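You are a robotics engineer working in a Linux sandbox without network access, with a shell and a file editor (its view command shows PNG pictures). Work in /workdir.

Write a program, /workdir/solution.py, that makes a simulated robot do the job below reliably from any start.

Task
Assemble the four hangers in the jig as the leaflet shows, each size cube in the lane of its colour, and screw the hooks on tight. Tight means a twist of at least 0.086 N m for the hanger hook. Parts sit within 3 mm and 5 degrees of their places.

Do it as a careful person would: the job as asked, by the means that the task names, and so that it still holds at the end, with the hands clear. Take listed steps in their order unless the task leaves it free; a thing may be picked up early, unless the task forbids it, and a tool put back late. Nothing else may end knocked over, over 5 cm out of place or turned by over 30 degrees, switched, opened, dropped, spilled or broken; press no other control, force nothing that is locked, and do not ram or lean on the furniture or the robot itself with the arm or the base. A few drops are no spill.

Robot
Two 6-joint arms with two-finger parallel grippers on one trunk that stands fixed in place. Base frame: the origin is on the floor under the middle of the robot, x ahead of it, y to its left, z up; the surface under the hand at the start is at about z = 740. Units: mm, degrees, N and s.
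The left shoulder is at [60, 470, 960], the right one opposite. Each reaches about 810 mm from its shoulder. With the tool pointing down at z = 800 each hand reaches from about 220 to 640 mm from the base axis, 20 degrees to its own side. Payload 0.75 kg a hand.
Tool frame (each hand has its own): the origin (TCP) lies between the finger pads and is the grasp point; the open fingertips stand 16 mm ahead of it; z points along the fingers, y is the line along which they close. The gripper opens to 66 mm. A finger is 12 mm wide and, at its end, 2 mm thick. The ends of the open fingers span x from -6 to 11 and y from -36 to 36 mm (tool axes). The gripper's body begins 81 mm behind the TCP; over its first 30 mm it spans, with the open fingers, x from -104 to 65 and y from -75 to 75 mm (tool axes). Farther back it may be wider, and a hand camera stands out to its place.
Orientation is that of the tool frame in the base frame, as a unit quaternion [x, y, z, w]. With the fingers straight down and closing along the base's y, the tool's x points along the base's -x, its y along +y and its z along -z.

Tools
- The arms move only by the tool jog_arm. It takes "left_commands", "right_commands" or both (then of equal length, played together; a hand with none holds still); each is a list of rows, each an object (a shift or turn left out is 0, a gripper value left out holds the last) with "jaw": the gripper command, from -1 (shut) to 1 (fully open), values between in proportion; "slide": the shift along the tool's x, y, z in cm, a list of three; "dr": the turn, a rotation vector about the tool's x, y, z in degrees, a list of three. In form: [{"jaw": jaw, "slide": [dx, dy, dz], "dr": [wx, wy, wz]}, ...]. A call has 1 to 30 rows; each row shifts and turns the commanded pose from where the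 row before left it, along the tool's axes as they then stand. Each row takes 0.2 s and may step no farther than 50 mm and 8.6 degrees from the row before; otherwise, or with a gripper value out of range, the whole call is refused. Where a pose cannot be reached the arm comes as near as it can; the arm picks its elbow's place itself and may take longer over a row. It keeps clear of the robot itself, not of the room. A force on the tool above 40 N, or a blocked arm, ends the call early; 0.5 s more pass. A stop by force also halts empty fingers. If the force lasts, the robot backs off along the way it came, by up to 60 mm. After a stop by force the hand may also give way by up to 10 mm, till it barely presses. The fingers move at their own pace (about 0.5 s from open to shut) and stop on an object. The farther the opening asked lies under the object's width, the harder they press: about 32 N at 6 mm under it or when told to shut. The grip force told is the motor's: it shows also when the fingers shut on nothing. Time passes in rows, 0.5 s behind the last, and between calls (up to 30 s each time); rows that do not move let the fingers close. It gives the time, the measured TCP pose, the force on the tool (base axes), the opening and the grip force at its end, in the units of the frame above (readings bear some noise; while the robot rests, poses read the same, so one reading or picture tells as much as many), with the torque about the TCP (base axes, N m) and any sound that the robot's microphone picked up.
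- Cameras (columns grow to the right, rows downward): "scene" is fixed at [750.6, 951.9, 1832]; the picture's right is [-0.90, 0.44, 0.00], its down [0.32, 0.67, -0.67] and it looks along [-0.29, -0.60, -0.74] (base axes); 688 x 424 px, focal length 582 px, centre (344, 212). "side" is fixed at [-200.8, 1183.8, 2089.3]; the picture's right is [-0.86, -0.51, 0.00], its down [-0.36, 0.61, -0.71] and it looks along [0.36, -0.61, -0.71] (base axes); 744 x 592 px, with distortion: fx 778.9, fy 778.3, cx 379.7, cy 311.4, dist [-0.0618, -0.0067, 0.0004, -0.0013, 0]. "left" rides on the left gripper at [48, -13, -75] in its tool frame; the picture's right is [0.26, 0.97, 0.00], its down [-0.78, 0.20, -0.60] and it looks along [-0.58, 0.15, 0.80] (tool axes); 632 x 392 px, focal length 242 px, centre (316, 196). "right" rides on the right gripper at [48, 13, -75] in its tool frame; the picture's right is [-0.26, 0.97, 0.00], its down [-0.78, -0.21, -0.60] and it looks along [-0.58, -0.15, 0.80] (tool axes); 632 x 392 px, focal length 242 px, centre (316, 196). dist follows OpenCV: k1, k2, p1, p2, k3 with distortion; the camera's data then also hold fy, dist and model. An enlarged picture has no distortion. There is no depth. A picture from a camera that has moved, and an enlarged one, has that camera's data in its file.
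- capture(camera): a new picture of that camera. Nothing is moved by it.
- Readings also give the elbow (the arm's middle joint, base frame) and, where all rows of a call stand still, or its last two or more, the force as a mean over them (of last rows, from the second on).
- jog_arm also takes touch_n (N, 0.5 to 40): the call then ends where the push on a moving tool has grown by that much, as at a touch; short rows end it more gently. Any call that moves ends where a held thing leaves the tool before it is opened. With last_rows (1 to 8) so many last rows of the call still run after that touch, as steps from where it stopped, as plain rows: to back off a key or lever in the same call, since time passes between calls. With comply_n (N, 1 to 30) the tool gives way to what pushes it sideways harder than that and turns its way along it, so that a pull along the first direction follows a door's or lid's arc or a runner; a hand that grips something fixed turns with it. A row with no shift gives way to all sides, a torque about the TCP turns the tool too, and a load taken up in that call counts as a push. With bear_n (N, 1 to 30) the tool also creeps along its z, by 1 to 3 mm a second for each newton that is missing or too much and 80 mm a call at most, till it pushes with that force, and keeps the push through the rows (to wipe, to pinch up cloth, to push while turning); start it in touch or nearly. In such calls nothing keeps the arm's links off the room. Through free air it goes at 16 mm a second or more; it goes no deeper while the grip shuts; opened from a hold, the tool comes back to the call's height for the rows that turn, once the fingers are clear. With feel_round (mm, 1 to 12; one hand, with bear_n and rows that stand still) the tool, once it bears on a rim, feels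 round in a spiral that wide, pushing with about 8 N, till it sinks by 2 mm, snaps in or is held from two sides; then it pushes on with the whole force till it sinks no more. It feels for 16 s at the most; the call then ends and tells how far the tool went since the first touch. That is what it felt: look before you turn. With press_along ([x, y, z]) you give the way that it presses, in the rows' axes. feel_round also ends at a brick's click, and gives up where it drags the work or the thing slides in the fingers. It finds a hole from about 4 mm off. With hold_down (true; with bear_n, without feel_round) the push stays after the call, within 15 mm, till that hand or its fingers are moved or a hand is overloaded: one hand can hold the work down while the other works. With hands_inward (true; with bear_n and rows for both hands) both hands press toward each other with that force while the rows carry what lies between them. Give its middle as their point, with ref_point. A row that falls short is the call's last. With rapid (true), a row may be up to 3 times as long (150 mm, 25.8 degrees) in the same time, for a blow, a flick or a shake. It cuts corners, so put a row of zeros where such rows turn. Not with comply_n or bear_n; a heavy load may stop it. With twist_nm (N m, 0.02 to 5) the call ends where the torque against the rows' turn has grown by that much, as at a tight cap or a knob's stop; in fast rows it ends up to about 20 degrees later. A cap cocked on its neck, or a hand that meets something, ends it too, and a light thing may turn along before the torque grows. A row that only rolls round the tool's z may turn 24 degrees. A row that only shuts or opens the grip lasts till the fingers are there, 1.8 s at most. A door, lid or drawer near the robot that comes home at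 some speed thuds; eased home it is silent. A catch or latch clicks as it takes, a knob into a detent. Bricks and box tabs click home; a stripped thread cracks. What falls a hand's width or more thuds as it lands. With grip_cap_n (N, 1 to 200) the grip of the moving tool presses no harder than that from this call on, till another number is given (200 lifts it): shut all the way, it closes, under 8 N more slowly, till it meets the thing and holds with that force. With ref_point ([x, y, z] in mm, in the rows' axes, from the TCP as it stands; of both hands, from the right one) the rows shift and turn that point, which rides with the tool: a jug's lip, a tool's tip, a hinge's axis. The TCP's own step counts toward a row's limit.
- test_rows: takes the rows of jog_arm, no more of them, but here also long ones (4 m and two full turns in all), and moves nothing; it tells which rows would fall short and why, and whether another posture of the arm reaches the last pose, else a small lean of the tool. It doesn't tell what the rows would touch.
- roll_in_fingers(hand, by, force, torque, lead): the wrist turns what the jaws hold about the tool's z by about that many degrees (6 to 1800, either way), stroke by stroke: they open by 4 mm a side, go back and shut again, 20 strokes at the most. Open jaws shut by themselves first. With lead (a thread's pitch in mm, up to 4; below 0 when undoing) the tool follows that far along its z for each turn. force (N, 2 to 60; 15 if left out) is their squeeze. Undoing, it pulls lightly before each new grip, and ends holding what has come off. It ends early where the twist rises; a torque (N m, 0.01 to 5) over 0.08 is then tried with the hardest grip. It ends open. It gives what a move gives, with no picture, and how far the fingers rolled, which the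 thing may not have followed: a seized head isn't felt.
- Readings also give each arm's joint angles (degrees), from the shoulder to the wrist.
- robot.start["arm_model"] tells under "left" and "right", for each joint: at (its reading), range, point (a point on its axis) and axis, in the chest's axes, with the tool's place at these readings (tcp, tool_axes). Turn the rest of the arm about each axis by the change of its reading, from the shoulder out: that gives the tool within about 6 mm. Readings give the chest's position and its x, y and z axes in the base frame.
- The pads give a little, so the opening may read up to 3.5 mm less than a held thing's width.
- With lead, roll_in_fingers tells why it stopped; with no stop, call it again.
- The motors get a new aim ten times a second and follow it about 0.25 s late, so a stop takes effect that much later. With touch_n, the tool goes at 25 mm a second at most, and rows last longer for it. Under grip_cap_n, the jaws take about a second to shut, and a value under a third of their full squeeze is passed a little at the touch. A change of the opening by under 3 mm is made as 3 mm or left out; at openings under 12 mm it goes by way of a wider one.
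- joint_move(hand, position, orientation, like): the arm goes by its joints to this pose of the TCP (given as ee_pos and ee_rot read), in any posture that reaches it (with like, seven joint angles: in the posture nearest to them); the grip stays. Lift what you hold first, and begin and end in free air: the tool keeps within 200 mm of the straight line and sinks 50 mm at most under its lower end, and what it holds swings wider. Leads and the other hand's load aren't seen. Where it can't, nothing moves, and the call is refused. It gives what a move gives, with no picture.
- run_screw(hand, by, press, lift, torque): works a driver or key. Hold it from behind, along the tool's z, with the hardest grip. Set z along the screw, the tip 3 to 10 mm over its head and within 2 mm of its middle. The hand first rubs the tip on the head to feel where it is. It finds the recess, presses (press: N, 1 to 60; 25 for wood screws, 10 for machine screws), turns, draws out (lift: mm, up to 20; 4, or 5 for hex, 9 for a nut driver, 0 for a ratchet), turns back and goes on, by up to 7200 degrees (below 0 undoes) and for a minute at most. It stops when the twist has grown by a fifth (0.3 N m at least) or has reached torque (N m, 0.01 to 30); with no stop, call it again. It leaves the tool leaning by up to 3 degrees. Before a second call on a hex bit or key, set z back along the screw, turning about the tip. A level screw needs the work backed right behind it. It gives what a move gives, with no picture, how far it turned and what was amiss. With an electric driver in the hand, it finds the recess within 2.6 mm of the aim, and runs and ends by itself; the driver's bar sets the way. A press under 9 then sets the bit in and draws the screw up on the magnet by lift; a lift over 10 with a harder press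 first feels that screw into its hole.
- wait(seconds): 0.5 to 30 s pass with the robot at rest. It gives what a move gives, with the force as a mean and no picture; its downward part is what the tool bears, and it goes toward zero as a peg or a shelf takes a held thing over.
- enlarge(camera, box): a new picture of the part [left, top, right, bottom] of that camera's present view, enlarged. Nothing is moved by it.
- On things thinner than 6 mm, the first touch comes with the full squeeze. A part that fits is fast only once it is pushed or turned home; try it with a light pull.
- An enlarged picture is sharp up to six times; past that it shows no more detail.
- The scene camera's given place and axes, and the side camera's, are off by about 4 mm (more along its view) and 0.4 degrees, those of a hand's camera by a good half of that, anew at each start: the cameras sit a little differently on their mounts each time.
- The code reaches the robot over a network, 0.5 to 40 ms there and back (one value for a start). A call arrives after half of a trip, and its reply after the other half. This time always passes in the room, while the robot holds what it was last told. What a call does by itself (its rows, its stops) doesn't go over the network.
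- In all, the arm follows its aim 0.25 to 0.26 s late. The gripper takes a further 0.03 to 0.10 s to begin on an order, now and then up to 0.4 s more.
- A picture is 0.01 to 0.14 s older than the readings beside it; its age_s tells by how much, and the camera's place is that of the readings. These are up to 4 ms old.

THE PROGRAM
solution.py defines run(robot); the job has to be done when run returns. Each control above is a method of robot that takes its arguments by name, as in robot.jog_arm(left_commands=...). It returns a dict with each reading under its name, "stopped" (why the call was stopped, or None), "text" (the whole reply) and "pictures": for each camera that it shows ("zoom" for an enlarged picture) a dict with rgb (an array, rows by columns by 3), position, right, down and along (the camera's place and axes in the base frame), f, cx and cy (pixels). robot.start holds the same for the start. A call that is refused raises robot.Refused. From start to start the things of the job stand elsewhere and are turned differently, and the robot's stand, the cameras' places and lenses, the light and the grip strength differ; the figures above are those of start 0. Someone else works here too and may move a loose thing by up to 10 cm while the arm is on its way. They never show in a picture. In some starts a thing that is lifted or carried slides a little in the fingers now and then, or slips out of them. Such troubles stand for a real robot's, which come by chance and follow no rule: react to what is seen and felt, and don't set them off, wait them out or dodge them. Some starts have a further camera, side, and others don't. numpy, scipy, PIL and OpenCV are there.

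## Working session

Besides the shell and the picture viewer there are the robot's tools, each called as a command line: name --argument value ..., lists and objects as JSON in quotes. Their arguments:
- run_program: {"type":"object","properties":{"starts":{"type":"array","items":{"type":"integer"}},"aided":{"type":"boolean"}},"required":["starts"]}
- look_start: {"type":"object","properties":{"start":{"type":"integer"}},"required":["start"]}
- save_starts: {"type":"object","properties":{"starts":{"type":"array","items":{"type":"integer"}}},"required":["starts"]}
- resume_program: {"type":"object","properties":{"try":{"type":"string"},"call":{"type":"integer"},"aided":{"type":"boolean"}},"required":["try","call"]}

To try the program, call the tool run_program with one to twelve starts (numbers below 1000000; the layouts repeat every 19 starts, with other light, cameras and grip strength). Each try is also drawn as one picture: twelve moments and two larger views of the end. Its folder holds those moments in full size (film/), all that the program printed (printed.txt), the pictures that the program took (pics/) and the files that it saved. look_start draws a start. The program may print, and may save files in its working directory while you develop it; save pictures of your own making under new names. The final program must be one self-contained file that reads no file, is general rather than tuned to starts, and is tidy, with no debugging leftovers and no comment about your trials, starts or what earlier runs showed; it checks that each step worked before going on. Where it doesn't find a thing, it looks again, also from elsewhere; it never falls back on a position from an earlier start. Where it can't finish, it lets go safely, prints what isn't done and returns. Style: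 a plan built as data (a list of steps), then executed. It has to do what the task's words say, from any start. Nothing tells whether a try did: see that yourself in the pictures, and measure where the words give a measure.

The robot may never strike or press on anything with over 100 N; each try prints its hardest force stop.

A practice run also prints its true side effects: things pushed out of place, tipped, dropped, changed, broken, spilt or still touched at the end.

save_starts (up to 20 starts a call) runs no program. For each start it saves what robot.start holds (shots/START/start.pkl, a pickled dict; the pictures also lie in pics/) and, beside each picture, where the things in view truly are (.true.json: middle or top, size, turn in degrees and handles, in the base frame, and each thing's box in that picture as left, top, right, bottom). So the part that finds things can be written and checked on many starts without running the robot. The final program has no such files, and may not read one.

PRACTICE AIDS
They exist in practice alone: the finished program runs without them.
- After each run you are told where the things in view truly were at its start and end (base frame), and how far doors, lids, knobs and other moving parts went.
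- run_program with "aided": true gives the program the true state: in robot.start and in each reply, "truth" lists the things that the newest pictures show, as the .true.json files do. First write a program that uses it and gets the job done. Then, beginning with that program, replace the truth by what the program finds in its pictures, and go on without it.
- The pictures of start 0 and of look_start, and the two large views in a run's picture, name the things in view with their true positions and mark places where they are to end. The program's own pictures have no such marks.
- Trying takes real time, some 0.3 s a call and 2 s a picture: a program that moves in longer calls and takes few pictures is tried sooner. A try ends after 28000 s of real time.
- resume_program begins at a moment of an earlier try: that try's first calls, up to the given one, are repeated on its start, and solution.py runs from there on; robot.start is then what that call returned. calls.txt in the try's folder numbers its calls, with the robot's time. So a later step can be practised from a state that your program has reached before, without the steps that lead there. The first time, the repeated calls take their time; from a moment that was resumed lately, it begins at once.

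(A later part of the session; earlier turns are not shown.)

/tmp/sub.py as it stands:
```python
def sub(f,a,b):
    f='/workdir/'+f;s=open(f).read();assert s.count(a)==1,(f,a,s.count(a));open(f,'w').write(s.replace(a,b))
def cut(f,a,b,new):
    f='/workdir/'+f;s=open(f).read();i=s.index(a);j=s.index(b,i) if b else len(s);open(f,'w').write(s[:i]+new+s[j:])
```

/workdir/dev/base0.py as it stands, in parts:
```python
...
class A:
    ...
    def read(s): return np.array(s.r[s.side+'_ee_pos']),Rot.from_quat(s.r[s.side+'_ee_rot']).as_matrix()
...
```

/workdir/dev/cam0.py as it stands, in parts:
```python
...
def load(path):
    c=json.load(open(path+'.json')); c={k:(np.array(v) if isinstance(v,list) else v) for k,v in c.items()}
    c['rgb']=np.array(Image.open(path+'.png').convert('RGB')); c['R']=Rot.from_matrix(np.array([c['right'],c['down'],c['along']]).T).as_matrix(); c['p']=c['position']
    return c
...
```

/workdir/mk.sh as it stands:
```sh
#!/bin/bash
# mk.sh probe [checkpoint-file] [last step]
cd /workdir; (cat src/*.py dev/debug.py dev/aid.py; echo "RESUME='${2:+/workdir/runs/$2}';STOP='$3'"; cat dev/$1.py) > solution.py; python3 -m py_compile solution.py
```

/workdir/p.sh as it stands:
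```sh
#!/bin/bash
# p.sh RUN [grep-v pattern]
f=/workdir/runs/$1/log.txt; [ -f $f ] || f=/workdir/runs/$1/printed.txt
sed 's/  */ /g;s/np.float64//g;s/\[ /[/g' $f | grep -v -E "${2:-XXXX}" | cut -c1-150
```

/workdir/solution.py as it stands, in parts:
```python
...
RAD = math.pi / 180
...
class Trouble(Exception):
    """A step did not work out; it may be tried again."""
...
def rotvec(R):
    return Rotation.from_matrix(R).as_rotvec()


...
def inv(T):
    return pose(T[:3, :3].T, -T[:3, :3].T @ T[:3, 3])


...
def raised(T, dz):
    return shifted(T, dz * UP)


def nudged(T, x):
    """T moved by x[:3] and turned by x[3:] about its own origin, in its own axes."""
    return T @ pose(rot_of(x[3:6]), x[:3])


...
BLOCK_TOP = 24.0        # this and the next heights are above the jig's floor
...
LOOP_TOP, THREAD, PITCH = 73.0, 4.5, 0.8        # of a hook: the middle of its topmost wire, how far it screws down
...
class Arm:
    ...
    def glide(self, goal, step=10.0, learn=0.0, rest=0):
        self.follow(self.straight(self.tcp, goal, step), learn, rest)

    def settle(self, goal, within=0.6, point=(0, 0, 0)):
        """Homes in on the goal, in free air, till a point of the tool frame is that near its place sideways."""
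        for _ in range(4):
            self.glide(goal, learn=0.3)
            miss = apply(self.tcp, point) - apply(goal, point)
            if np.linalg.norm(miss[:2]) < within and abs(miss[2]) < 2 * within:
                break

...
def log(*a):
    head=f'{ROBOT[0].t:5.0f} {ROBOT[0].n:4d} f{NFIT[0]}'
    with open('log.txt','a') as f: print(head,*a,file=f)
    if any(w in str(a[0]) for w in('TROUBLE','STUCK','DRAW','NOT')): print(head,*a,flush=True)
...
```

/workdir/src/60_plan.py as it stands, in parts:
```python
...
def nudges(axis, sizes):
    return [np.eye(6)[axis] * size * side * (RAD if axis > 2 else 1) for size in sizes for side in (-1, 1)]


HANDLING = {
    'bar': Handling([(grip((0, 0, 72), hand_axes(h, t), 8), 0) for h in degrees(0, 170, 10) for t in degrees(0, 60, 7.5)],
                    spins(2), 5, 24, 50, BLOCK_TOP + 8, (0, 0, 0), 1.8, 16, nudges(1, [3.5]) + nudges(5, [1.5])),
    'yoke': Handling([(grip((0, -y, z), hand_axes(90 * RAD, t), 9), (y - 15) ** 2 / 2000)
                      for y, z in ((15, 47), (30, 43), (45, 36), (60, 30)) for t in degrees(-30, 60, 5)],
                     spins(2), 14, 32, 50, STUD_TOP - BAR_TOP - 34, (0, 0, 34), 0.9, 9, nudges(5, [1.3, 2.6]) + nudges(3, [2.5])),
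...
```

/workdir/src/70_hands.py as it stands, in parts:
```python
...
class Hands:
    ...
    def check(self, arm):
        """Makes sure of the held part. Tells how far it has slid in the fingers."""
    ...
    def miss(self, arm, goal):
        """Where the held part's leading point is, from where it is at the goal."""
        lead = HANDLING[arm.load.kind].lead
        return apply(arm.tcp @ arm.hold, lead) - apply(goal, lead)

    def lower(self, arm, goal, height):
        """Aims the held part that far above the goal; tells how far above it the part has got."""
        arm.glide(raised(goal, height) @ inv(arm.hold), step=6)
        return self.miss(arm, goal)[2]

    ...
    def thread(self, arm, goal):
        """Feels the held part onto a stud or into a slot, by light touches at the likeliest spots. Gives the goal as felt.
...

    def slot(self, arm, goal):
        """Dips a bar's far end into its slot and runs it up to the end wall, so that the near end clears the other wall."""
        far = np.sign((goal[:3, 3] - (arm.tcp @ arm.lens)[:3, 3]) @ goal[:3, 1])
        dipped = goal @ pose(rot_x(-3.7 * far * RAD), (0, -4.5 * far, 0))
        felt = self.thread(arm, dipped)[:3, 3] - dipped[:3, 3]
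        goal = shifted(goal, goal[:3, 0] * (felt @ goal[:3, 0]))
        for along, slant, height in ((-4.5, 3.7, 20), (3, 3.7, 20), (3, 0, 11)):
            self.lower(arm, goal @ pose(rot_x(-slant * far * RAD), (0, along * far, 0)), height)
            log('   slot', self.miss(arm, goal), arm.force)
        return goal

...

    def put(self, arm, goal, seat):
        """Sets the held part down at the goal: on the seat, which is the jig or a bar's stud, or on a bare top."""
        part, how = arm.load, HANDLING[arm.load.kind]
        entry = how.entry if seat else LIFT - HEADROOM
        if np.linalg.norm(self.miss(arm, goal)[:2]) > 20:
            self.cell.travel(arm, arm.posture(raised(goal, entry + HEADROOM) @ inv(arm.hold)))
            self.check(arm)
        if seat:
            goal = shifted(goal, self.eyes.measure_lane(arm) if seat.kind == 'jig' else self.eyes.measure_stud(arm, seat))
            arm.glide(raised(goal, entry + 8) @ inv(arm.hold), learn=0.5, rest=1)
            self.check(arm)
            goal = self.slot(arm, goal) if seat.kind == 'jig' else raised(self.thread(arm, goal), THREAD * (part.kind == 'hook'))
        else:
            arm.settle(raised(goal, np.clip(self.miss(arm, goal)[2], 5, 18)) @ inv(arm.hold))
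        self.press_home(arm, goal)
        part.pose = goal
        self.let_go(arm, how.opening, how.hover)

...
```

```bash
cd /workdir; cat > /tmp/e.py <<'EOF'
exec(open('/tmp/sub.py').read())
cut('src/70_hands.py','    def slot(self','    def put(self','''    def sink(self, arm, goal, wiggle):
        """Lowers the held part step by step. Tells whether it is felt to rest at the goal."""
        height, stalls = self.miss(arm, goal)[2], 0
        while stalls < 2:
            before, target = height, max(height - 12, min(height - 4, -3))
            height = self.lower(arm, nudged(goal, wiggle), target)
            if height < 12 or height > target + 3:
                log('   down', round(target, 1), self.miss(arm, goal), arm.force)
            if height < -7:
                raise Trouble(f'there is nothing under the {arm.load.kind}')
            if target + 1.8 < height < 1.5:
                return True
            stalls += before - height < 2
        self.check(arm)
        return self.miss(arm, goal)[2] < 2.6

    def press_home(self, arm, goal):
        """Brings the held part all the way down. Where it catches, it is lifted and tried again, away from its higher end."""
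        kind = arm.load.kind
        wiggles = [np.zeros(6)] + HANDLING[kind].wiggles
        while not self.sink(arm, goal, wiggles.pop(0)):
            if not wiggles:
                raise Trouble(f'the {kind} stops short of its place')
            held = inv(goal) @ arm.tcp @ arm.hold
            log('   STUCK', kind, held[:3, 3], rotvec(held[:3, :3]) / RAD)
            wiggles.sort(key=lambda wiggle: wiggle[1] * held[2, 1])
            arm.glide(raised(arm.tcp, 4 + max(BLOCK_TOP - held[2, 3], 0) * (kind == 'bar')))
            if kind == 'bar':
                self.check(arm)
                arm.settle(raised(nudged(goal, wiggles[0]), BLOCK_TOP + 4) @ inv(arm.hold), 1.0, arm.hold[:3, 3])

''')
sub('src/70_hands.py',"goal = self.slot(arm, goal) if seat.kind == 'jig' else raised(self.thread(arm, goal), THREAD * (part.kind == 'hook'))","goal = raised(self.thread(arm, goal), THREAD * (part.kind == 'hook'))")
sub('src/60_plan.py',"BLOCK_TOP + 8, (0, 0, 0), 1.8, 16, nudges(1, [3.5]) + nudges(5, [1.5])),","BLOCK_TOP, (0, 0, 0), 1.8, 16, nudges(1, [3]) + nudges(5, [1.5]) + nudges(0, [2.5])),")
EOF
python3 /tmp/e.py; ./mk.sh full; tail -5 solution.py; cat /tmp/dump.txt | head -40
```

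```text
            continue
        done.append(name);checkpoint(name,(job,done),robot)
        if name==STOP: return
    scene(robot,job.cell.jig.place+60*UP,4)
    print('END t',robot.t,'failed',failed)
== 0 ['scene', 'right', 'left', 'side'] [333.7, 306.5, 1090.9] [396.4, -600.0, 959.3] [-0.0, -0.1, 960.0]
    blue size cube [359.0, 398.0, 760.0] [16.0, 16.0, 16.0] 12.0 0 [752.0, 768.0] 
    green size cube [389.0, 310.0, 760.0] [16.0, 16.0, 16.0] -170.0 0 [752.0, 768.0] 
    hanger bar [435.0, 283.0, 799.0] [250.0, 14.0, 94.0] -90.0 0 [752.0, 846.0] 
    hanger bar [490.0, 283.0, 799.0] [250.0, 14.0, 94.0] -90.0 0 [752.0, 846.0] 
    hanger bar [545.0, 283.0, 799.0] [250.0, 14.0, 94.0] -90.0 0 [752.0, 846.0] 
    hanger bar [600.0, 283.0, 799.0] [250.0, 14.0, 94.0] -90.0 0 [752.0, 846.0] 
    hanger hook [355.0, -361.0, 789.0] [44.0, 13.0, 75.0] 0.0 0 [752.0, 827.0] 
    hanger hook [355.0, -293.0, 789.0] [44.0, 13.0, 75.0] 0.0 0 [752.0, 827.0] 
    hanger hook [355.0, -225.0, 789.0] [44.0, 13.0, 75.0] 0.0 0 [752.0, 827.0] 
    hanger jig [454.0, -40.0, 771.0] [270.0, 256.0, 38.0] -88.0 0 [752.0, 790.0] 
    hanger yoke [435.0, -323.0, 781.0] [250.0, 14.0, 58.0] -90.0 0 [752.0, 810.0] 
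    hanger yoke [490.0, -323.0, 781.0] [250.0, 14.0, 58.0] -90.0 0 [752.0, 810.0] 
    hanger yoke [545.0, -323.0, 781.0] [250.0, 14.0, 58.0] -90.0 0 [752.0, 810.0] 
    hanger yoke [600.0, -323.0, 781.0] [250.0, 14.0, 58.0] -90.0 0 [752.0, 810.0] 
    red size cube [382.0, 469.0, 748.0] [16.0, 16.0, 16.0] 131.0 0 [740.0, 756.0] 
    yellow size cube [395.0, 380.0, 760.0] [16.0, 16.0, 16.0] -56.0 0 [752.0, 768.0] 
== 1 ['scene', 'right', 'left', 'side'] [387.5, 382.4, 1075.4] [396.8, -602.0, 1000.1] [0.0, 0.0, 960.2]
    blue size cube [344.0, 462.0, 748.0] [16.0, 16.0, 16.0] 84.0 0 [740.0, 756.0] 
    green size cube [287.0, 229.0, 760.0] [16.0, 16.0, 16.0] -132.0 0 [752.0, 768.0] 
    hanger bar [385.0, 283.0, 799.0] [250.0, 14.0, 94.0] -90.0 0 [752.0, 846.0] 
    hanger bar [440.0, 283.0, 799.0] [250.0, 14.0, 94.0] -90.0 0 [752.0, 846.0] 
    hanger bar [495.0, 283.0, 799.0] [250.0, 14.0, 94.0] -90.0 0 [752.0, 846.0] 
    hanger bar [550.0, 283.0, 799.0] [250.0, 14.0, 94.0] -90.0 0 [752.0, 846.0] 
    hanger hook [305.0, -361.0, 789.0] [44.0, 13.0, 75.0] 0.0 0 [752.0, 827.0] 
    hanger hook [305.0, -293.0, 789.0] [44.0, 13.0, 75.0] 0.0 0 [752.0, 827.0] 
    hanger hook [305.0, -225.0, 789.0] [44.0, 13.0, 75.0] 0.0 0 [752.0, 827.0] 
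    hanger jig [415.0, -20.0, 771.0] [270.0, 256.0, 38.0] -90.0 0 [752.0, 790.0] 
    hanger yoke [385.0, -323.0, 781.0] [250.0, 14.0, 58.0] -90.0 0 [752.0, 810.0] 
    hanger yoke [440.0, -323.0, 781.0] [250.0, 14.0, 58.0] -90.0 0 [752.0, 810.0] 
    hanger yoke [495.0, -323.0, 781.0] [250.0, 14.0, 58.0] -90.0 0 [752.0, 810.0] 
    hanger yoke [550.0, -323.0, 781.0] [250.0, 14.0, 58.0] -90.0 0 [752.0, 810.0] 
    red size cube [341.0, 361.0, 760.0] [16.0, 16.0, 16.0] -84.0 0 [752.0, 768.0] 
    yellow size cube [326.0, 310.0, 760.0] [16.0, 16.0, 16.0] -126.0 0 [752.0, 768.0] 
== 2 ['scene', 'right', 'left', 'side'] [342.7, 365.0, 1009.3] [350.7, -24.8, 967.7] [-0.0, 0.1, 959.8]
    blue size cube [375.0, 300.0, 760.0] [16.0, 16.0, 16.0] -79.0 0 [752.0, 768.0] 
    green size cube [310.0, 394.0, 760.0] [16.0, 16.0, 16.0] -144.0 0 [752.0, 768.0] 
    hanger bar [435.0, 283.0, 799.0] [250.0, 14.0, 94.0] -90.0 0 [752.0, 846.0] 
    hanger bar [490.0, 283.0, 799.0] [250.0, 14.0, 94.0] -90.0 0 [752.0, 846.0] 
    hanger bar [545.0, 283.0, 799.0] [250.0, 14.0, 94.0] -90.0 0 [752.0, 846.0] 
```

run_program --starts '[0,2,3,5,6,9]' --aided true

```text
start 0: the program ran to its end; ended at 1232 s after 885 calls; force stops 0; side effects: hg hook2 is still touched; hg hook0 is still touched; picture: runs/032_start0/film.png
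truly, at the start (base frame, mm): hanger jig middle [454.0, -40.0, 771.0], turned -88.0 degrees; hanger bar middle [435.0, 283.0, 799.0], turned -90.0 degrees; hanger yoke middle [435.0, -323.0, 781.0], turned -90.0 degrees; red size cube middle [382.0, 469.0, 748.0], turned 131.0 degrees; hanger bar middle [490.0, 283.0, 799.0], turned -90.0 degrees; hanger yoke middle [490.0, -323.0, 781.0], turned -90.0 degrees; yellow size cube middle [395.0, 380.0, 760.0], turned -56.0 degrees; hanger bar middle [545.0, 283.0, 799.0], turned -90.0 degrees; hanger yoke middle [545.0, -323.0, 781.0], turned -90.0 degrees; green size cube middle [389.0, 310.0, 760.0], turned -170.0 degrees; hanger bar middle [600.0, 283.0, 799.0], turned -90.0 degrees; hanger yoke middle [600.0, -323.0, 781.0], turned -90.0 degrees; blue size cube middle [359.0, 398.0, 760.0], turned 12.0 degrees; hanger hook middle [355.0, -225.0, 789.0], turned 0.0 degrees; hanger hook middle [355.0, -293.0, 789.0], turned 0.0 degrees; hanger hook middle [355.0, -361.0, 789.0], turned 0.0 degrees
truly, at the end (base frame, mm): hanger jig middle [444.0, -51.0, 771.0], turned -85.0 degrees; hanger bar middle [406.0, -53.0, 819.0], turned 95.0 degrees; hanger yoke middle [406.0, -53.0, 813.0], turned -85.0 degrees; red size cube middle [339.0, -60.0, 844.0], turned -176.0 degrees; hanger bar middle [549.0, -41.0, 813.0], turned -85.0 degrees; hanger yoke middle [549.0, -42.0, 807.0], turned 95.0 degrees; yellow size cube middle [402.0, -51.0, 849.0], turned 30.0 degrees; hanger bar middle [479.0, -48.0, 813.0], turned -85.0 degrees; hanger yoke middle [479.0, -48.0, 807.0], turned 95.0 degrees; green size cube middle [479.0, -47.0, 844.0], turned -83.0 degrees; hanger bar middle [340.0, -60.0, 813.0], turned -85.0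 degrees; hanger yoke middle [340.0, -61.0, 807.0], turned 95.0 degrees; blue size cube middle [549.0, -41.0, 844.0], turned 2.0 degrees; hanger hook middle [399.0, -50.0, 899.0], turned 22.0 degrees; hanger hook middle [479.0, -48.0, 889.0], turned 160.0 degrees; hanger hook middle [418.0, -77.0, 914.0], turned -164.0 degrees
  135   88 f77    STUCK bar [-0.6  -1.02  9.6 ] [-4.47 -0.64 -0.07]
  576  441 f256 TROUBLE cube_red the left arm was stopped: stopped in row 14 (left hand): the held thing left the tool; the commanded pose is now the measured one
  588  449 f259 TROUBLE cube_red the cube slipped out of the fingers
 1054  792 f326 TROUBLE hook_yellow the hook does not go on
 1059  796 f326 TROUBLE hook_yellow the right arm was stopped: stopped in row 9 (right hand): the held thing left the tool; the commanded pose is now the measured one
 1200  862 f558 TROUBLE hook_yellow the hook slipped out of the fingers
 1232  884 f570 TROUBLE hook_yellow the stud is not to be seen
FAILED hook_yellow

start 2: the program ran to its end; ended at 1610 s after 1204 calls; force stops 0; side effects: none; picture: runs/032_start2/film.png
truly, at the start (base frame, mm): hanger jig middle [479.0, -53.0, 771.0], turned 180.0 degrees; hanger bar middle [435.0, 283.0, 799.0], turned -90.0 degrees; hanger yoke middle [435.0, -323.0, 781.0], turned -90.0 degrees; red size cube middle [343.0, 449.0, 748.0], turned -108.0 degrees; hanger bar middle [490.0, 283.0, 799.0], turned -90.0 degrees; hanger yoke middle [490.0, -323.0, 781.0], turned -90.0 degrees; yellow size cube middle [421.0, 435.0, 748.0], turned 122.0 degrees; hanger bar middle [545.0, 283.0, 799.0], turned -90.0 degrees; hanger yoke middle [545.0, -323.0, 781.0], turned -90.0 degrees; green size cube middle [310.0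, 394.0, 760.0], turned -144.0 degrees; hanger bar middle [600.0, 283.0, 799.0], turned -90.0 degrees; hanger yoke middle [600.0, -323.0, 781.0], turned -90.0 degrees; blue size cube middle [375.0, 300.0, 760.0], turned -79.0 degrees; hanger hook middle [355.0, -225.0, 789.0], turned 0.0 degrees; hanger hook middle [355.0, -293.0, 789.0], turned 0.0 degrees; hanger hook middle [355.0, -361.0, 789.0], turned 0.0 degrees
truly, at the end (base frame, mm): hanger jig middle [480.0, -52.0, 771.0], turned 180.0 degrees; hanger bar middle [479.0, -157.0, 813.0], turned 180.0 degrees; hanger yoke middle [479.0, -18.0, 807.0], turned 0.0 degrees; red size cube middle [480.0, 52.0, 844.0], turned -90.0 degrees; hanger bar middle [480.0, -87.0, 813.0], turned 180.0 degrees; hanger yoke middle [480.0, 52.0, 807.0], turned 180.0 degrees; yellow size cube middle [480.0, -18.0, 844.0], turned -179.0 degrees; hanger bar middle [479.0, -17.0, 813.0], turned 180.0 degrees; hanger yoke middle [480.0, -88.0, 807.0], turned 180.0 degrees; green size cube middle [480.0, -88.0, 844.0], turned 0.0 degrees; hanger bar middle [480.0, 53.0, 813.0], turned 180.0 degrees; hanger yoke middle [479.0, -158.0, 807.0], turned 180.0 degrees; blue size cube middle [480.0, -158.0, 844.0], turned -178.0 degrees; hanger hook middle [479.0, -88.0, 889.0], turned -144.0 degrees; hanger hook middle [479.0, 53.0, 889.0], turned 165.0 degrees; hanger hook middle [479.0, -158.0, 889.0], turned -108.0 degrees
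  286  213 f140    STUCK yoke [-0.9   1.14  4.28] [ 1.59 -1.57  0.42]
  290  219 f144    STUCK yoke [-1.21  2.55  5.47] [ 2.14 -0.89  0.49]
  295  225 f148    STUCK yoke [-1.44  2.59  4.92] [ 2.3  -0.35  0.71]
  299  231 f153    STUCK yoke [-1.67  3.3   5.54] [ 1.71 -1.36  0.57]
  303  237 f158    STUCK yoke [-0.79  2.41  4.86] [1.45 0.66 0.49]
  308  243 f163    STUCK yoke [-1.37  4.45  5.35] [ 2.53 -0.6   0.66]
  312  249 f168 TROUBLE yoke_red the yoke stops short of its place
  608  479 f281    DRAW IN [425.29 432.91 748.07]
  803  648 f332 TROUBLE hook_red the hook does not go on
  915  754 f351 TROUBLE hook_red the hook does not go on
END t 1610.1 failed set()

start 3: the program ran to its end; ended at 1203 s after 862 calls; force stops 0; side effects: none; picture: runs/032_start3/film.png
truly, at the start (base frame, mm): hanger jig middle [465.0, -20.0, 771.0], turned -90.0 degrees; hanger bar middle [435.0, 283.0, 799.0], turned -90.0 degrees; hanger yoke middle [435.0, -323.0, 781.0], turned -90.0 degrees; red size cube middle [299.0, 451.0, 748.0], turned -131.0 degrees; hanger bar middle [490.0, 283.0, 799.0], turned -90.0 degrees; hanger yoke middle [490.0, -323.0, 781.0], turned -90.0 degrees; yellow size cube middle [356.0, 475.0, 748.0], turned -117.0 degrees; hanger bar middle [545.0, 283.0, 799.0], turned -90.0 degrees; hanger yoke middle [545.0, -323.0, 781.0], turned -90.0 degrees; green size cube middle [287.0, 287.0, 748.0], turned 88.0 degrees; hanger bar middle [600.0, 283.0, 799.0], turned -90.0 degrees; hanger yoke middle [600.0, -323.0, 781.0], turned -90.0 degrees; blue size cube middle [281.0, 396.0, 748.0], turned 84.0 degrees; hanger hook middle [355.0, -225.0, 789.0], turned 0.0 degrees; hanger hook middle [355.0, -293.0, 789.0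], turned 0.0 degrees; hanger hook middle [355.0, -361.0, 789.0], turned 0.0 degrees
truly, at the end (base frame, mm): hanger jig middle [465.0, -20.0, 771.0], turned -90.0 degrees; hanger bar middle [430.0, -20.0, 813.0], turned -90.0 degrees; hanger yoke middle [430.0, -20.0, 807.0], turned 90.0 degrees; red size cube middle [299.0, 451.0, 748.0], turned -131.0 degrees; hanger bar middle [500.0, -19.0, 813.0], turned -90.0 degrees; hanger yoke middle [570.0, -20.0, 807.0], turned 90.0 degrees; yellow size cube middle [430.0, -20.0, 844.0], turned -92.0 degrees; hanger bar middle [360.0, -20.0, 813.0], turned 90.0 degrees; hanger yoke middle [500.0, -19.0, 807.0], turned 90.0 degrees; green size cube middle [499.0, -19.0, 844.0], turned -179.0 degrees; hanger bar middle [570.0, -19.0, 813.0], turned -90.0 degrees; hanger yoke middle [360.0, -20.0, 807.0], turned -90.0 degrees; blue size cube middle [570.0, -19.0, 844.0], turned -89.0 degrees; hanger hook middle [570.0, -20.0, 889.0], turned -25.0 degrees; hanger hook middle [355.0, -293.0, 789.0], turned 0.0 degrees; hanger hook middle [500.0, -19.0, 889.0], turned 155.0 degrees
  627  463 f267 TROUBLE cube_red the cube was not where it had been
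  638  475 f274 TROUBLE cube_red the cube was not where it had been
  650  487 f281 TROUBLE cube_red the cube was not where it had been
  660  496 f285 TROUBLE cube_red the cube was not where it had been
FAILED cube_red
 1014  732 f319 TROUBLE screw_green the hook does not get tight
END t 1202.9 failed {'red'}

start 5: the program ran to its end; ended at 1099 s after 772 calls; force stops 0; side effects: none; picture: runs/032_start5/film.png
truly, at the start (base frame, mm): hanger jig middle [379.0, -47.0, 771.0], turned 5.0 degrees; hanger bar middle [385.0, 233.0, 799.0], turned -90.0 degrees; hanger yoke middle [385.0, -373.0, 781.0], turned -90.0 degrees; red size cube middle [619.0, 189.0, 748.0], turned -161.0 degrees; hanger bar middle [440.0, 233.0, 799.0], turned -90.0 degrees; hanger yoke middle [440.0, -373.0, 781.0], turned -90.0 degrees; yellow size cube middle [256.0, 364.0, 760.0], turned -108.0 degrees; hanger bar middle [495.0, 233.0, 799.0], turned -90.0 degrees; hanger yoke middle [495.0, -373.0, 781.0], turned -90.0 degrees; green size cube middle [349.0, 184.0, 760.0], turned -86.0 degrees; hanger bar middle [550.0, 233.0, 799.0], turned -90.0 degrees; hanger yoke middle [550.0, -373.0, 781.0], turned -90.0 degrees; blue size cube middle [602.0, 283.0, 748.0], turned 113.0 degrees; hanger hook middle [305.0, -275.0, 789.0], turned 0.0 degrees; hanger hook middle [305.0, -343.0, 789.0], turned 0.0 degrees; hanger hook middle [305.0, -411.0, 789.0], turned 0.0 degrees
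truly, at the end (base frame, mm): hanger jig middle [379.0, -47.0, 771.0], turned 5.0 degrees; hanger bar middle [388.0, -152.0, 813.0], turned -176.0 degrees; hanger yoke middle [370.0, 57.0, 807.0], turned 5.0 degrees; red size cube middle [388.0, -152.0, 844.0], turned -177.0 degrees; hanger bar middle [370.0, 58.0, 813.0], turned -176.0 degrees; hanger yoke middle [376.0, -12.0, 807.0], turned -175.0 degrees; yellow size cube middle [256.0, 364.0, 760.0], turned -108.0 degrees; hanger bar middle [382.0, -82.0, 813.0], turned 5.0 degrees; hanger yoke middle [382.0, -82.0, 807.0], turned 5.0 degrees; green size cube middle [377.0, -12.0, 844.0], turned -171.0 degrees; hanger bar middle [376.0, -12.0, 813.0], turned 5.0 degrees; hanger yoke middle [388.0, -152.0, 807.0], turned 5.0 degrees; blue size cube middle [371.0, 57.0, 844.0], turned 96.0 degrees; hanger hook middle [370.0, 58.0, 889.0], turned -130.0 degrees; hanger hook middle [388.0, -151.0, 889.0], turned 23.0 degrees; hanger hook middle [305.0, -411.0, 789.0], turned 0.0 degrees
  462  356 f202    DRAW IN [247.32 373.24 748.04]
  462  356 f202 TROUBLE cube_yellow the cube is out of reach
  462  357 f202    DRAW IN [247.32 373.24 748.04]
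  462  357 f202 TROUBLE cube_yellow the cube is out of reach
  462  358 f202    DRAW IN [247.32 373.24 748.04]
  462  358 f202 TROUBLE cube_yellow the cube is out of reach
  462  359 f202    DRAW IN [247.32 373.24 748.04]
  462  359 f202 TROUBLE cube_yellow the cube is out of reach
FAILED cube_yellow
END t 1099.1 failed {'yellow'}

start 6: the program ran to its end; ended at 341 s after 322 calls; force stops 0; side effects: hg bar2 is still touched; picture: runs/032_start6/film.png
truly, at the start (base frame, mm): hanger jig middle [515.0, 30.0, 771.0], turned -90.0 degrees; hanger bar middle [485.0, 333.0, 799.0], turned -90.0 degrees; hanger yoke middle [485.0, -273.0, 781.0], turned -90.0 degrees; red size cube middle [699.0, 358.0, 748.0], turned -51.0 degrees; hanger bar middle [540.0, 333.0, 799.0], turned -90.0 degrees; hanger yoke middle [540.0, -273.0, 781.0], turned -90.0 degrees; yellow size cube middle [361.0, 262.0, 760.0], turned 76.0 degrees; hanger bar middle [595.0, 333.0, 799.0], turned -90.0 degrees; hanger yoke middle [595.0, -273.0, 781.0], turned -90.0 degrees; green size cube middle [444.0, 405.0, 760.0], turned -109.0 degrees; hanger bar middle [650.0, 333.0, 799.0], turned -90.0 degrees; hanger yoke middle [650.0, -273.0, 781.0], turned -90.0 degrees; blue size cube middle [330.0, 400.0, 748.0], turned 116.0 degrees; hanger hook middle [405.0, -175.0, 789.0], turned 0.0 degrees; hanger hook middle [405.0, -243.0, 789.0], turned 0.0 degrees; hanger hook middle [405.0, -311.0, 789.0], turned 0.0 degrees
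truly, at the end (base frame, mm): hanger jig middle [491.0, 28.0, 771.0], turned -100.0 degrees; hanger bar middle [485.0, 333.0, 799.0], turned -90.0 degrees; hanger yoke middle [485.0, -273.0, 781.0], turned -90.0 degrees; red size cube middle [699.0, 358.0, 748.0], turned -51.0 degrees; hanger bar middle [540.0, 333.0, 799.0], turned -90.0 degrees; hanger yoke middle [540.0, -273.0, 781.0], turned -90.0 degrees; yellow size cube middle [361.0, 262.0, 760.0], turned 76.0 degrees; hanger bar middle [594.0, 338.0, 831.0], turned -83.0 degrees; hanger yoke middle [595.0, -273.0, 781.0], turned -90.0 degrees; green size cube middle [444.0, 405.0, 760.0], turned -109.0 degrees; hanger bar middle [650.0, 333.0, 799.0], turned -90.0 degrees; hanger yoke middle [650.0, -273.0, 781.0], turned -90.0 degrees; blue size cube middle [330.0, 400.0, 748.0], turned 116.0 degrees; hanger hook middle [405.0, -175.0, 789.0], turned 0.0 degrees; hanger hook middle [405.0, -243.0, 789.0], turned 0.0 degrees; hanger hook middle [405.0, -311.0, 789.0], turned 0.0 degrees
  161  106 f82    STUCK bar [-5.44 -1.2   8.96] [-2.13 -0.29 -2.51]
  172  119 f92    STUCK bar [-0.82 -6.27 16.34] [-3.41 -3.62  0.8 ]
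  183  132 f102    STUCK bar [-1.69 -6.7  15.88] [-3.04 -3.72  0.56]
  193  144 f112    STUCK bar [-0.23 -7.15 20.32] [-4.44 -5.55  2.16]
  205  158 f122    STUCK bar [ -9.19 -11.99  15.06] [ 0.16 -2.48  3.31]
  216  170 f132    STUCK bar [-6.64 -3.8  19.69] [ 0.39 -0.18  2.02]
  224  181 f142 TROUBLE bar_blue the bar stops short of its place
  239  195 f152    STUCK bar [-4.96  3.57  5.73] [2.45 0.84 0.49]
  247  205 f162    STUCK bar [ 0.7  -7.74  5.57] [-2.17 -2.69 -2.81]
  256  215 f172    STUCK bar [-5.86  7.06  7.  ] [1.8  1.14 0.15]
  264  226 f182    STUCK bar [-3.69  0.48  7.79] [ 1.1   0.17 -0.94]
  273  236 f192    STUCK bar [-5.59  6.87 12.87] [6.88 2.58 1.39]
  281  246 f202    STUCK bar [-3.08 -3.31  6.58] [-2.28 -3.21 -4.52]
  291  257 f212 TROUBLE bar_blue the bar stops short of its place
  294  263 f217    STUCK bar [-9.41  4.35  6.89] [3.62 3.78 4.08]
  304  274 f227    STUCK bar [-5.03 -0.79  7.53] [1.81 0.99 0.4 ]
  312  284 f237    STUCK bar [-2.06 -0.2   6.5 ] [-0.7  -1.68 -3.  ]
  323  297 f247    STUCK bar [-2.71  4.54  7.12] [ 1.52 -0.19 -3.75]
  330  307 f257    STUCK bar [-1.94  0.6   4.68] [ 0.62 -0.52 -2.56]
  338  317 f267    STUCK bar [ 2.33 -3.3  20.73] [ 0.77 -6.52 -3.05]
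  340  320 f272 TROUBLE bar_blue the left arm does not reach
  340  321 f272 TROUBLE bar_blue the left arm does not reach
FAILED bar_blue

start 9: the program ran to its end; ended at 390 s after 322 calls; force stops 0; side effects: hg bar0 is still touched; picture: runs/032_start9/film.png
truly, at the start (base frame, mm): hanger jig middle [416.0, -103.0, 771.0], turned 97.0 degrees; hanger bar middle [385.0, 183.0, 799.0], turned -90.0 degrees; hanger yoke middle [385.0, -423.0, 781.0], turned -90.0 degrees; red size cube middle [283.0, 182.0, 760.0], turned 127.0 degrees; hanger bar middle [440.0, 183.0, 799.0], turned -90.0 degrees; hanger yoke middle [440.0, -423.0, 781.0], turned -90.0 degrees; yellow size cube middle [265.0, 245.0, 760.0], turned 110.0 degrees; hanger bar middle [495.0, 183.0, 799.0], turned -90.0 degrees; hanger yoke middle [495.0, -423.0, 781.0], turned -90.0 degrees; green size cube middle [310.0, 246.0, 760.0], turned 64.0 degrees; hanger bar middle [550.0, 183.0, 799.0], turned -90.0 degrees; hanger yoke middle [550.0, -423.0, 781.0], turned -90.0 degrees; blue size cube middle [342.0, 310.0, 760.0], turned 0.0 degrees; hanger hook middle [305.0, -325.0, 789.0], turned 0.0 degrees; hanger hook middle [305.0, -393.0, 789.0], turned 0.0 degrees; hanger hook middle [305.0, -461.0, 789.0], turned 0.0 degrees
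truly, at the end (base frame, mm): hanger jig middle [416.0, -104.0, 771.0], turned 97.0 degrees; hanger bar middle [384.0, 211.0, 804.0], turned -90.0 degrees; hanger yoke middle [385.0, -423.0, 781.0], turned -90.0 degrees; red size cube middle [283.0, 182.0, 760.0], turned 127.0 degrees; hanger bar middle [381.0, -107.0, 813.0], turned 97.0 degrees; hanger yoke middle [440.0, -423.0, 781.0], turned -90.0 degrees; yellow size cube middle [265.0, 245.0, 760.0], turned 110.0 degrees; hanger bar middle [451.0, -99.0, 813.0], turned -83.0 degrees; hanger yoke middle [495.0, -423.0, 781.0], turned -90.0 degrees; green size cube middle [310.0, 246.0, 760.0], turned 64.0 degrees; hanger bar middle [520.0, -91.0, 813.0], turned -84.0 degrees; hanger yoke middle [550.0, -423.0, 781.0], turned -90.0 degrees; blue size cube middle [342.0, 310.0, 760.0], turned 0.0 degrees; hanger hook middle [305.0, -325.0, 789.0], turned 0.0 degrees; hanger hook middle [305.0, -393.0, 789.0], turned 0.0 degrees; hanger hook middle [305.0, -461.0, 789.0], turned 0.0 degrees
  177  129 f98    STUCK bar [-1.63  8.49 15.  ] [ 4.73 -0.04  0.5 ]
  186  140 f106    STUCK bar [-1.34 -0.15 10.89] [ 4.26 -1.28  0.  ]
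  193  149 f116    STUCK bar [-2.41  9.67 13.74] [6.46 0.18 0.22]
  195  152 f121 TROUBLE bar_yellow the left arm does not reach
  314  254 f177    STUCK bar [ 0.18  8.53 16.5 ] [ 4.07 -0.77  0.44]
  323  265 f187    STUCK bar [-1.59  6.08 18.43] [ 4.66 -0.43  1.37]
  333  276 f197    STUCK bar [ 0.13  5.76 17.14] [ 5.29 -1.09  0.63]
  334  279 f202 TROUBLE bar_blue the left arm does not reach
  375  306 f213 TROUBLE bar_blue the left arm was stopped: stopped in row 7 (left hand): the held thing left the tool; the commanded pose is now the measured one
  384  314 f213 TROUBLE bar_blue there is nothing under the bar
  390  321 f213 TROUBLE bar_blue there is nothing under the bar
FAILED bar_blue
```

```bash
cd /workdir; ./p.sh 032_start0 'spot' | awk '$1<200 || /^\[/' | sed -n 1,32p; echo ...; ./p.sh 032_start0 | awk '$1>545 && $1<680'
```

```text
 83 39 f32 misfits [5.7 2. 2.7 1.1 2.5 2.9 4.1 1.8 4.7 4.2 3.4 4.7 3. 3.9 3.2 2.4]
[calibrate call 39 t 83 cpu 6]
 102 59 f58 bench [519.32 284.55 0. ] 0.09464030607500895 missing []
[survey call 59 t 102 cpu 8]
 102 59 f58 jig costs [0.57 1.73 inf 1.99 inf 2.28 inf 2.51 inf]
[jig call 59 t 102 cpu 8]
 102 59 f58 bar blue: left from [491.44 284.38 752.09] to [562.58 -33.74 766.2 ] tilt 45 45 cost 1.93
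 113 64 f59 measure bar [0.14 -0.48 -0.17] [0.01 -0.12 -0.29] 0.75 404
 115 67 f60 measure bar [0.46 -0.26 -0.64] [0.08 -0.05 -0.05] 0.73 406
 120 73 f64 hold bar [-1.27 0.69 -0.36] [0.85 0.84 -0.34] 0.74 0.74 432 3.8 
 125 76 f68 hold bar [-0.23 -0.08 0.65] [0.41 -0.01 -0.03] 0.7 0.7 445 3.8 
 125 77 f69 lane [0. 0. 0.] [0. 0. 0.] 0.0 0
 127 80 f73 hold bar [-1.06 0.71 -0.44] [0.78 0.46 -0.3 ] 0.73 0.73 437 3.8 
 130 82 f73 peck [0. 0.] [-0.03 0.2 -4.84] [1. -0.8 2.2]
 131 83 f73 down 7.2 [1.48 -2.64 13.22] [0. -1.5 2.4]
 132 84 f73 down 1.2 [2.3 -4.39 9.68] [-1.7 -0.9 3.8]
 133 85 f73 down -2.3 [2.77 -4.76 9.41] [-1.2 0.4 5.9]
 135 86 f73 down -2.6 [3.16 -4.79 9.16] [-1.7 0.2 6.4]
 135 88 f77 hold bar [1.26 -5.25 0.03] [-4.45 -1.62 0.02] 0.71 0.75 381 3.8 SLID
 135 88 f77 STUCK bar [-0.6 -1.02 9.6 ] [-4.47 -0.64 -0.07]
 137 91 f82 hold bar [1.79 -4.84 -0.02] [-3.97 -1.89 0.27] 0.7 0.75 391 3.8 SLID
 141 95 f82 down 4.6 [4.63 0.48 10.82] [-7.4 10.3 8. ]
 143 96 f82 down -1.2 [6.34 0.07 9.54] [-4.8 8.4 8.6]
 144 97 f82 down -2.5 [8.09 0.12 9.43] [-9.8 10.6 8.6]
 144 99 f87 hold bar [-5.94 12.83 -19.34] [7.31 4.36 -6.31] 0.38 0.5 311 4.3 SLID
 149 104 f88 measure bar [1.02 -2.06 0.12] [-0.04 -0.47 -0.09] 0.76 268
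[bar_blue call 104 t 149 cpu 13]
 149 104 f88 bar green: left from [547.04 284.67 752.14] to [492.67 -37.22 766.2 ] tilt 30 30 cost 1.68
 155 108 f89 measure bar [-0.18 -1.03 -0.57] [-0.05 -0.21 -0.37] 0.7 480
 157 111 f90 measure bar [0.28 0.36 0.18] [-0.09 -0.08 -0. ] 0.7 492
 160 116 f94 hold bar [-0.77 0.26 -0.19] [-0.19 -0.21 0.15] 0.72 0.73 526 3.8 
 167 119 f98 hold bar [-0.45 0.42 0.2 ] [0.01 -0.4 0.05] 0.7 0.69 524 3.8 
...
 548 424 f249 peck [0. 0.] [-0.29 0.71 -6.93] [-0.8 -0.1 1.5]
 549 425 f249 down 5.1 [-0.22 0.49 3.72] [0.6 -0.2 0.9]
 550 426 f249 down -3 [0.36 0.19 -0.83] [-1. 1.3 2.9]
 554 430 f250 measure cube [-0.06 -0.55 -0.27] [-0.23 -0.62 0.85] 0.88 139
 554 430 f250 cube red: left from [381.17 469.77 748.04] to [352.62 -44.08 844.2 ] tilt 10 10 cost 1.53
 566 434 f251 measure cube [-0.01 -0.74 -2.8 ] [-0.15 -0.1 0.38] 0.86 153
 568 436 f252 measure cube [-0.24 -0.9 -0.58] [-0.03 -0.04 -0.05] 0.84 95
 572 440 f256 hold cube [-0.75 0.78 1.04] [-0.95 0.31 0.37] 0.8 0.81 204 15.4 
 576 441 f256 TROUBLE cube_red the left arm was stopped: stopped in row 14 (left hand): the held thing left the tool; the commanded pose is now the me
 588 449 f259 spot cube red [464.84 346.52 760. ] 417.41176650486887 [-0. -0. 1.]
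 588 449 f259 TROUBLE cube_red the cube slipped out of the fingers
 588 450 f259 cube red: left from [465.12 346.31 760. ] to [352.62 -44.08 844.2 ] tilt 10 10 cost 1.52
 594 453 f260 measure cube [-1.85 -0.08 -2.25] [-0.14 -0.25 0.18] 0.86 153
 596 455 f261 measure cube [-0.04 -0.96 -0.55] [-0.04 -0.09 0.21] 0.82 123
 600 460 f265 hold cube [-0.83 0.9 4.02] [-1.46 0.57 0. ] 0.4 0.72 207 15.4 SLID
 606 462 f270 hold cube [-0.56 1.27 3.54] [0.18 1.09 0.86] 0.41 0.77 200 15.4 SLID
 610 466 f271 stud [0.66 -0.07 -2.03] [0.33 0.35 0. ] 0.76 248 2
 612 468 f276 hold cube [-0.67 1.21 3.69] [0.14 0.85 0.76] 0.5 0.78 201 15.4 SLID
 615 471 f276 peck [0. 0.] [-0.85 -0.14 -5.91] [-0.1 -0.9 1.7]
 616 472 f276 down 6.1 [0.1 -0.06 6.11] [0.9 -1.5 1.1]
 618 473 f276 down -3 [1.78 0.69 -1.26] [1. -1.4 0.4]
 619 474 f276 down -5.3 [1.88 0.2 -1.65] [0.4 -0.4 6. ]
 623 478 f277 measure cube [1.1 -0.89 -1.07] [-1.54 -0.27 -0.37] 0.88 129
 623 478 f277 hook blue: right from [358.58 -428.32 752.01] to [563.57 -35.61 852.2 ] tilt 30 30 cost 1.68
 632 483 f278 measure hook [-2.23 0.53 0.04] [0.17 0.05 2.46] 0.63 445
 636 486 f279 measure hook [0.39 -0.02 1.3 ] [-0.32 0.06 0.6 ] 0.77 627
 640 492 f283 hold hook [0.42 -0.65 -0.62] [0.14 -0.22 -0.52] 0.73 0.73 667 11.9 
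 653 496 f287 hold hook [0.42 -0.52 0.05] [-0.04 -0.34 -0.98] 0.71 0.7 675 11.9 
 658 500 f288 stud [0.12 -2.13 -0.63] [0.07 -0.04 0. ] 0.74 81 2
 660 503 f292 hold hook [0.4 -0.51 0.02] [-0.03 -0.31 -1.04] 0.71 0.71 675 11.9 
 664 506 f292 peck [-0.14 2.8 ] [-0.07 2.5 -0.8 ] [0.1 1.2 3.2]
 669 512 f292 peck [0. 0.] [2.59 -1.6 -0.67] [0. -1.3 6.3]
 674 518 f292 peck [0. 0.] [0.03 0.05 -4.06] [-0.5 -0.3 2.6]
 675 519 f292 down -3.9 [0.7 0.31 0.29] [-3.8 -4. 6.8]
```

View /workdir/runs/032_start0/film.png

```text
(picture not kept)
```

```bash
cd /workdir; ./p.sh 032_start0 'spot|tighten|stroke' | awk '$1>675 && $1<1075' | cut -c1-120
```

```text
 680 524 f293 measure hook [-0.3 -0.49 3.34] [-0.25 -0.38 0.21] 0.7 459
 680 524 f293 fork 0.12 41 35 27
 691 529 f294 measure hook [-1.05 0.16 0.83] [-0.54 -0.41 -0.61] 0.72 424
 691 529 f294 hook there True
 803 596 f294 turns 6.174836251728052 twist 0.343448963090089
 803 596 f294 hook green: right from [355.43 -290.73 752.01] to [493.38 -38.63 852.2 ] tilt 20 20 cost 1.58
 809 600 f295 measure hook [1.86 -1.02 -0.69] [-0.13 0.09 -1.09] 0.65 498
 812 603 f296 measure hook [0.23 0.25 1.2 ] [0.02 0.08 -1.55] 0.73 644
 816 608 f300 hold hook [0.14 -0.5 0.08] [-0.1 -0.23 0.47] 0.73 0.73 699 11.9 
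 829 612 f304 hold hook [-0.02 -0.48 0.92] [-0.4 -0.03 0.43] 0.72 0.72 705 11.9 
 833 616 f305 stud [0.78 -2.75 -0.7 ] [0.15 0.04 -0. ] 0.71 77 2
 834 619 f309 hold hook [-0.09 -0.46 0.98] [-0.37 0.08 0.36] 0.71 0.71 702 11.9 
 837 621 f309 peck [-0.14 2.8 ] [1.44 3.24 0.54] [0.7 0.2 5.8]
 840 625 f309 peck [0. 0.] [0.12 -0.48 -2.84] [-0.7 -0.7 4.2]
 841 626 f309 down -3.9 [1.2 0.17 0.04] [-0.6 -1.1 5.8]
 846 631 f310 measure hook [0.04 -0.07 2.55] [-0.27 -0.04 0.18] 0.7 515
 846 631 f310 fork 0.04 30 20 13
 858 636 f311 measure hook [-1.57 0.59 1.43] [-0.68 -0.45 0.43] 0.74 364
 858 636 f311 hook there True
 962 697 f311 turns 6.121622353475572 twist 0.2869526451427349
 962 697 f311 hook yellow: right from [357.38 -223.45 752.02] to [423.09 -41.37 852.2 ] tilt 5 5 cost 1.51
 975 702 f312 measure hook [0.53 0.86 0.46] [-0.15 -0.22 0.58] 0.64 444
 978 705 f313 measure hook [0.19 0.03 0.34] [0.11 0.14 0.02] 0.71 515
 982 711 f317 hold hook [-0.34 0.55 -0.04] [0.16 0.22 0.41] 0.63 0.63 544 11.9 
 987 714 f321 hold hook [-1.11 0.5 -1.86] [-0.04 2.97 -0.73] 0.64 0.68 546 11.9 SLID
 992 718 f322 stud [-0.66 -1. -0.63] [0.16 0.1 0. ] 0.63 96 2
 994 721 f326 hold hook [-0.06 0.36 -0.17] [0.47 1.98 0.34] 0.66 0.68 558 11.9 
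 997 724 f326 peck [-0.14 2.8 ] [-0.62 1.55 -2.17] [0.7 -0.3 5.6]
 1000 727 f326 peck [0. 0.] [0.14 0.89 -2.11] [-0.1 -0.7 7.1]
 1004 733 f326 peck [0. -0.25] [0.4 0.98 -2.3 ] [-2.4 -1.6 6.9]
 1009 739 f326 peck [0. -0.25] [-0.28 0.66 -2.13] [-0.6 0.6 5.9]
 1014 745 f326 peck [0. -0.25] [0.15 0.7 -2.32] [-0.5 1.2 6. ]
 1018 749 f326 peck [0. -0.5] [2.26 1.03 -2.3 ] [0.8 2.9 11. ]
 1021 753 f326 peck [0. -0.5] [0.11 0.72 -2.46] [-3.6 -2.5 7.9]
 1026 758 f326 peck [0. -0.5] [-0.6 0.64 -2.52] [-0.8 0.7 6.5]
 1030 764 f326 peck [0.25 -0.5 ] [0.71 0.8 -2.42] [-0.9 1.7 6.6]
 1034 768 f326 peck [0. -0.5] [-0.79 0.63 -2.5 ] [0.4 1.5 8.2]
 1038 773 f326 peck [0.25 -0.5 ] [0.26 0.59 -2.63] [-1.1 1.2 5.7]
 1042 778 f326 peck [0.25 -0.5 ] [-0.63 0.54 -2.68] [-1.8 -0.7 7. ]
 1046 783 f326 peck [0.25 -0.5 ] [0.88 0.42 -2.66] [0.9 2.3 7.9]
 1049 786 f326 peck [0. -0.75] [-1.61 0.46 -2.45] [-1. 1. 4.4]
 1052 789 f326 peck [0. -0.75] [-1.51 0.45 -2.7 ] [-1.4 2.5 5.4]
 1054 792 f326 peck [0. -0.75] [-0.6 0.52 -2.75] [-0.4 3.9 3.5]
 1054 792 f326 TROUBLE hook_yellow the hook does not go on
 1059 796 f326 TROUBLE hook_yellow the right arm was stopped: stopped in row 9 (right hand): the held thing left the too
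```

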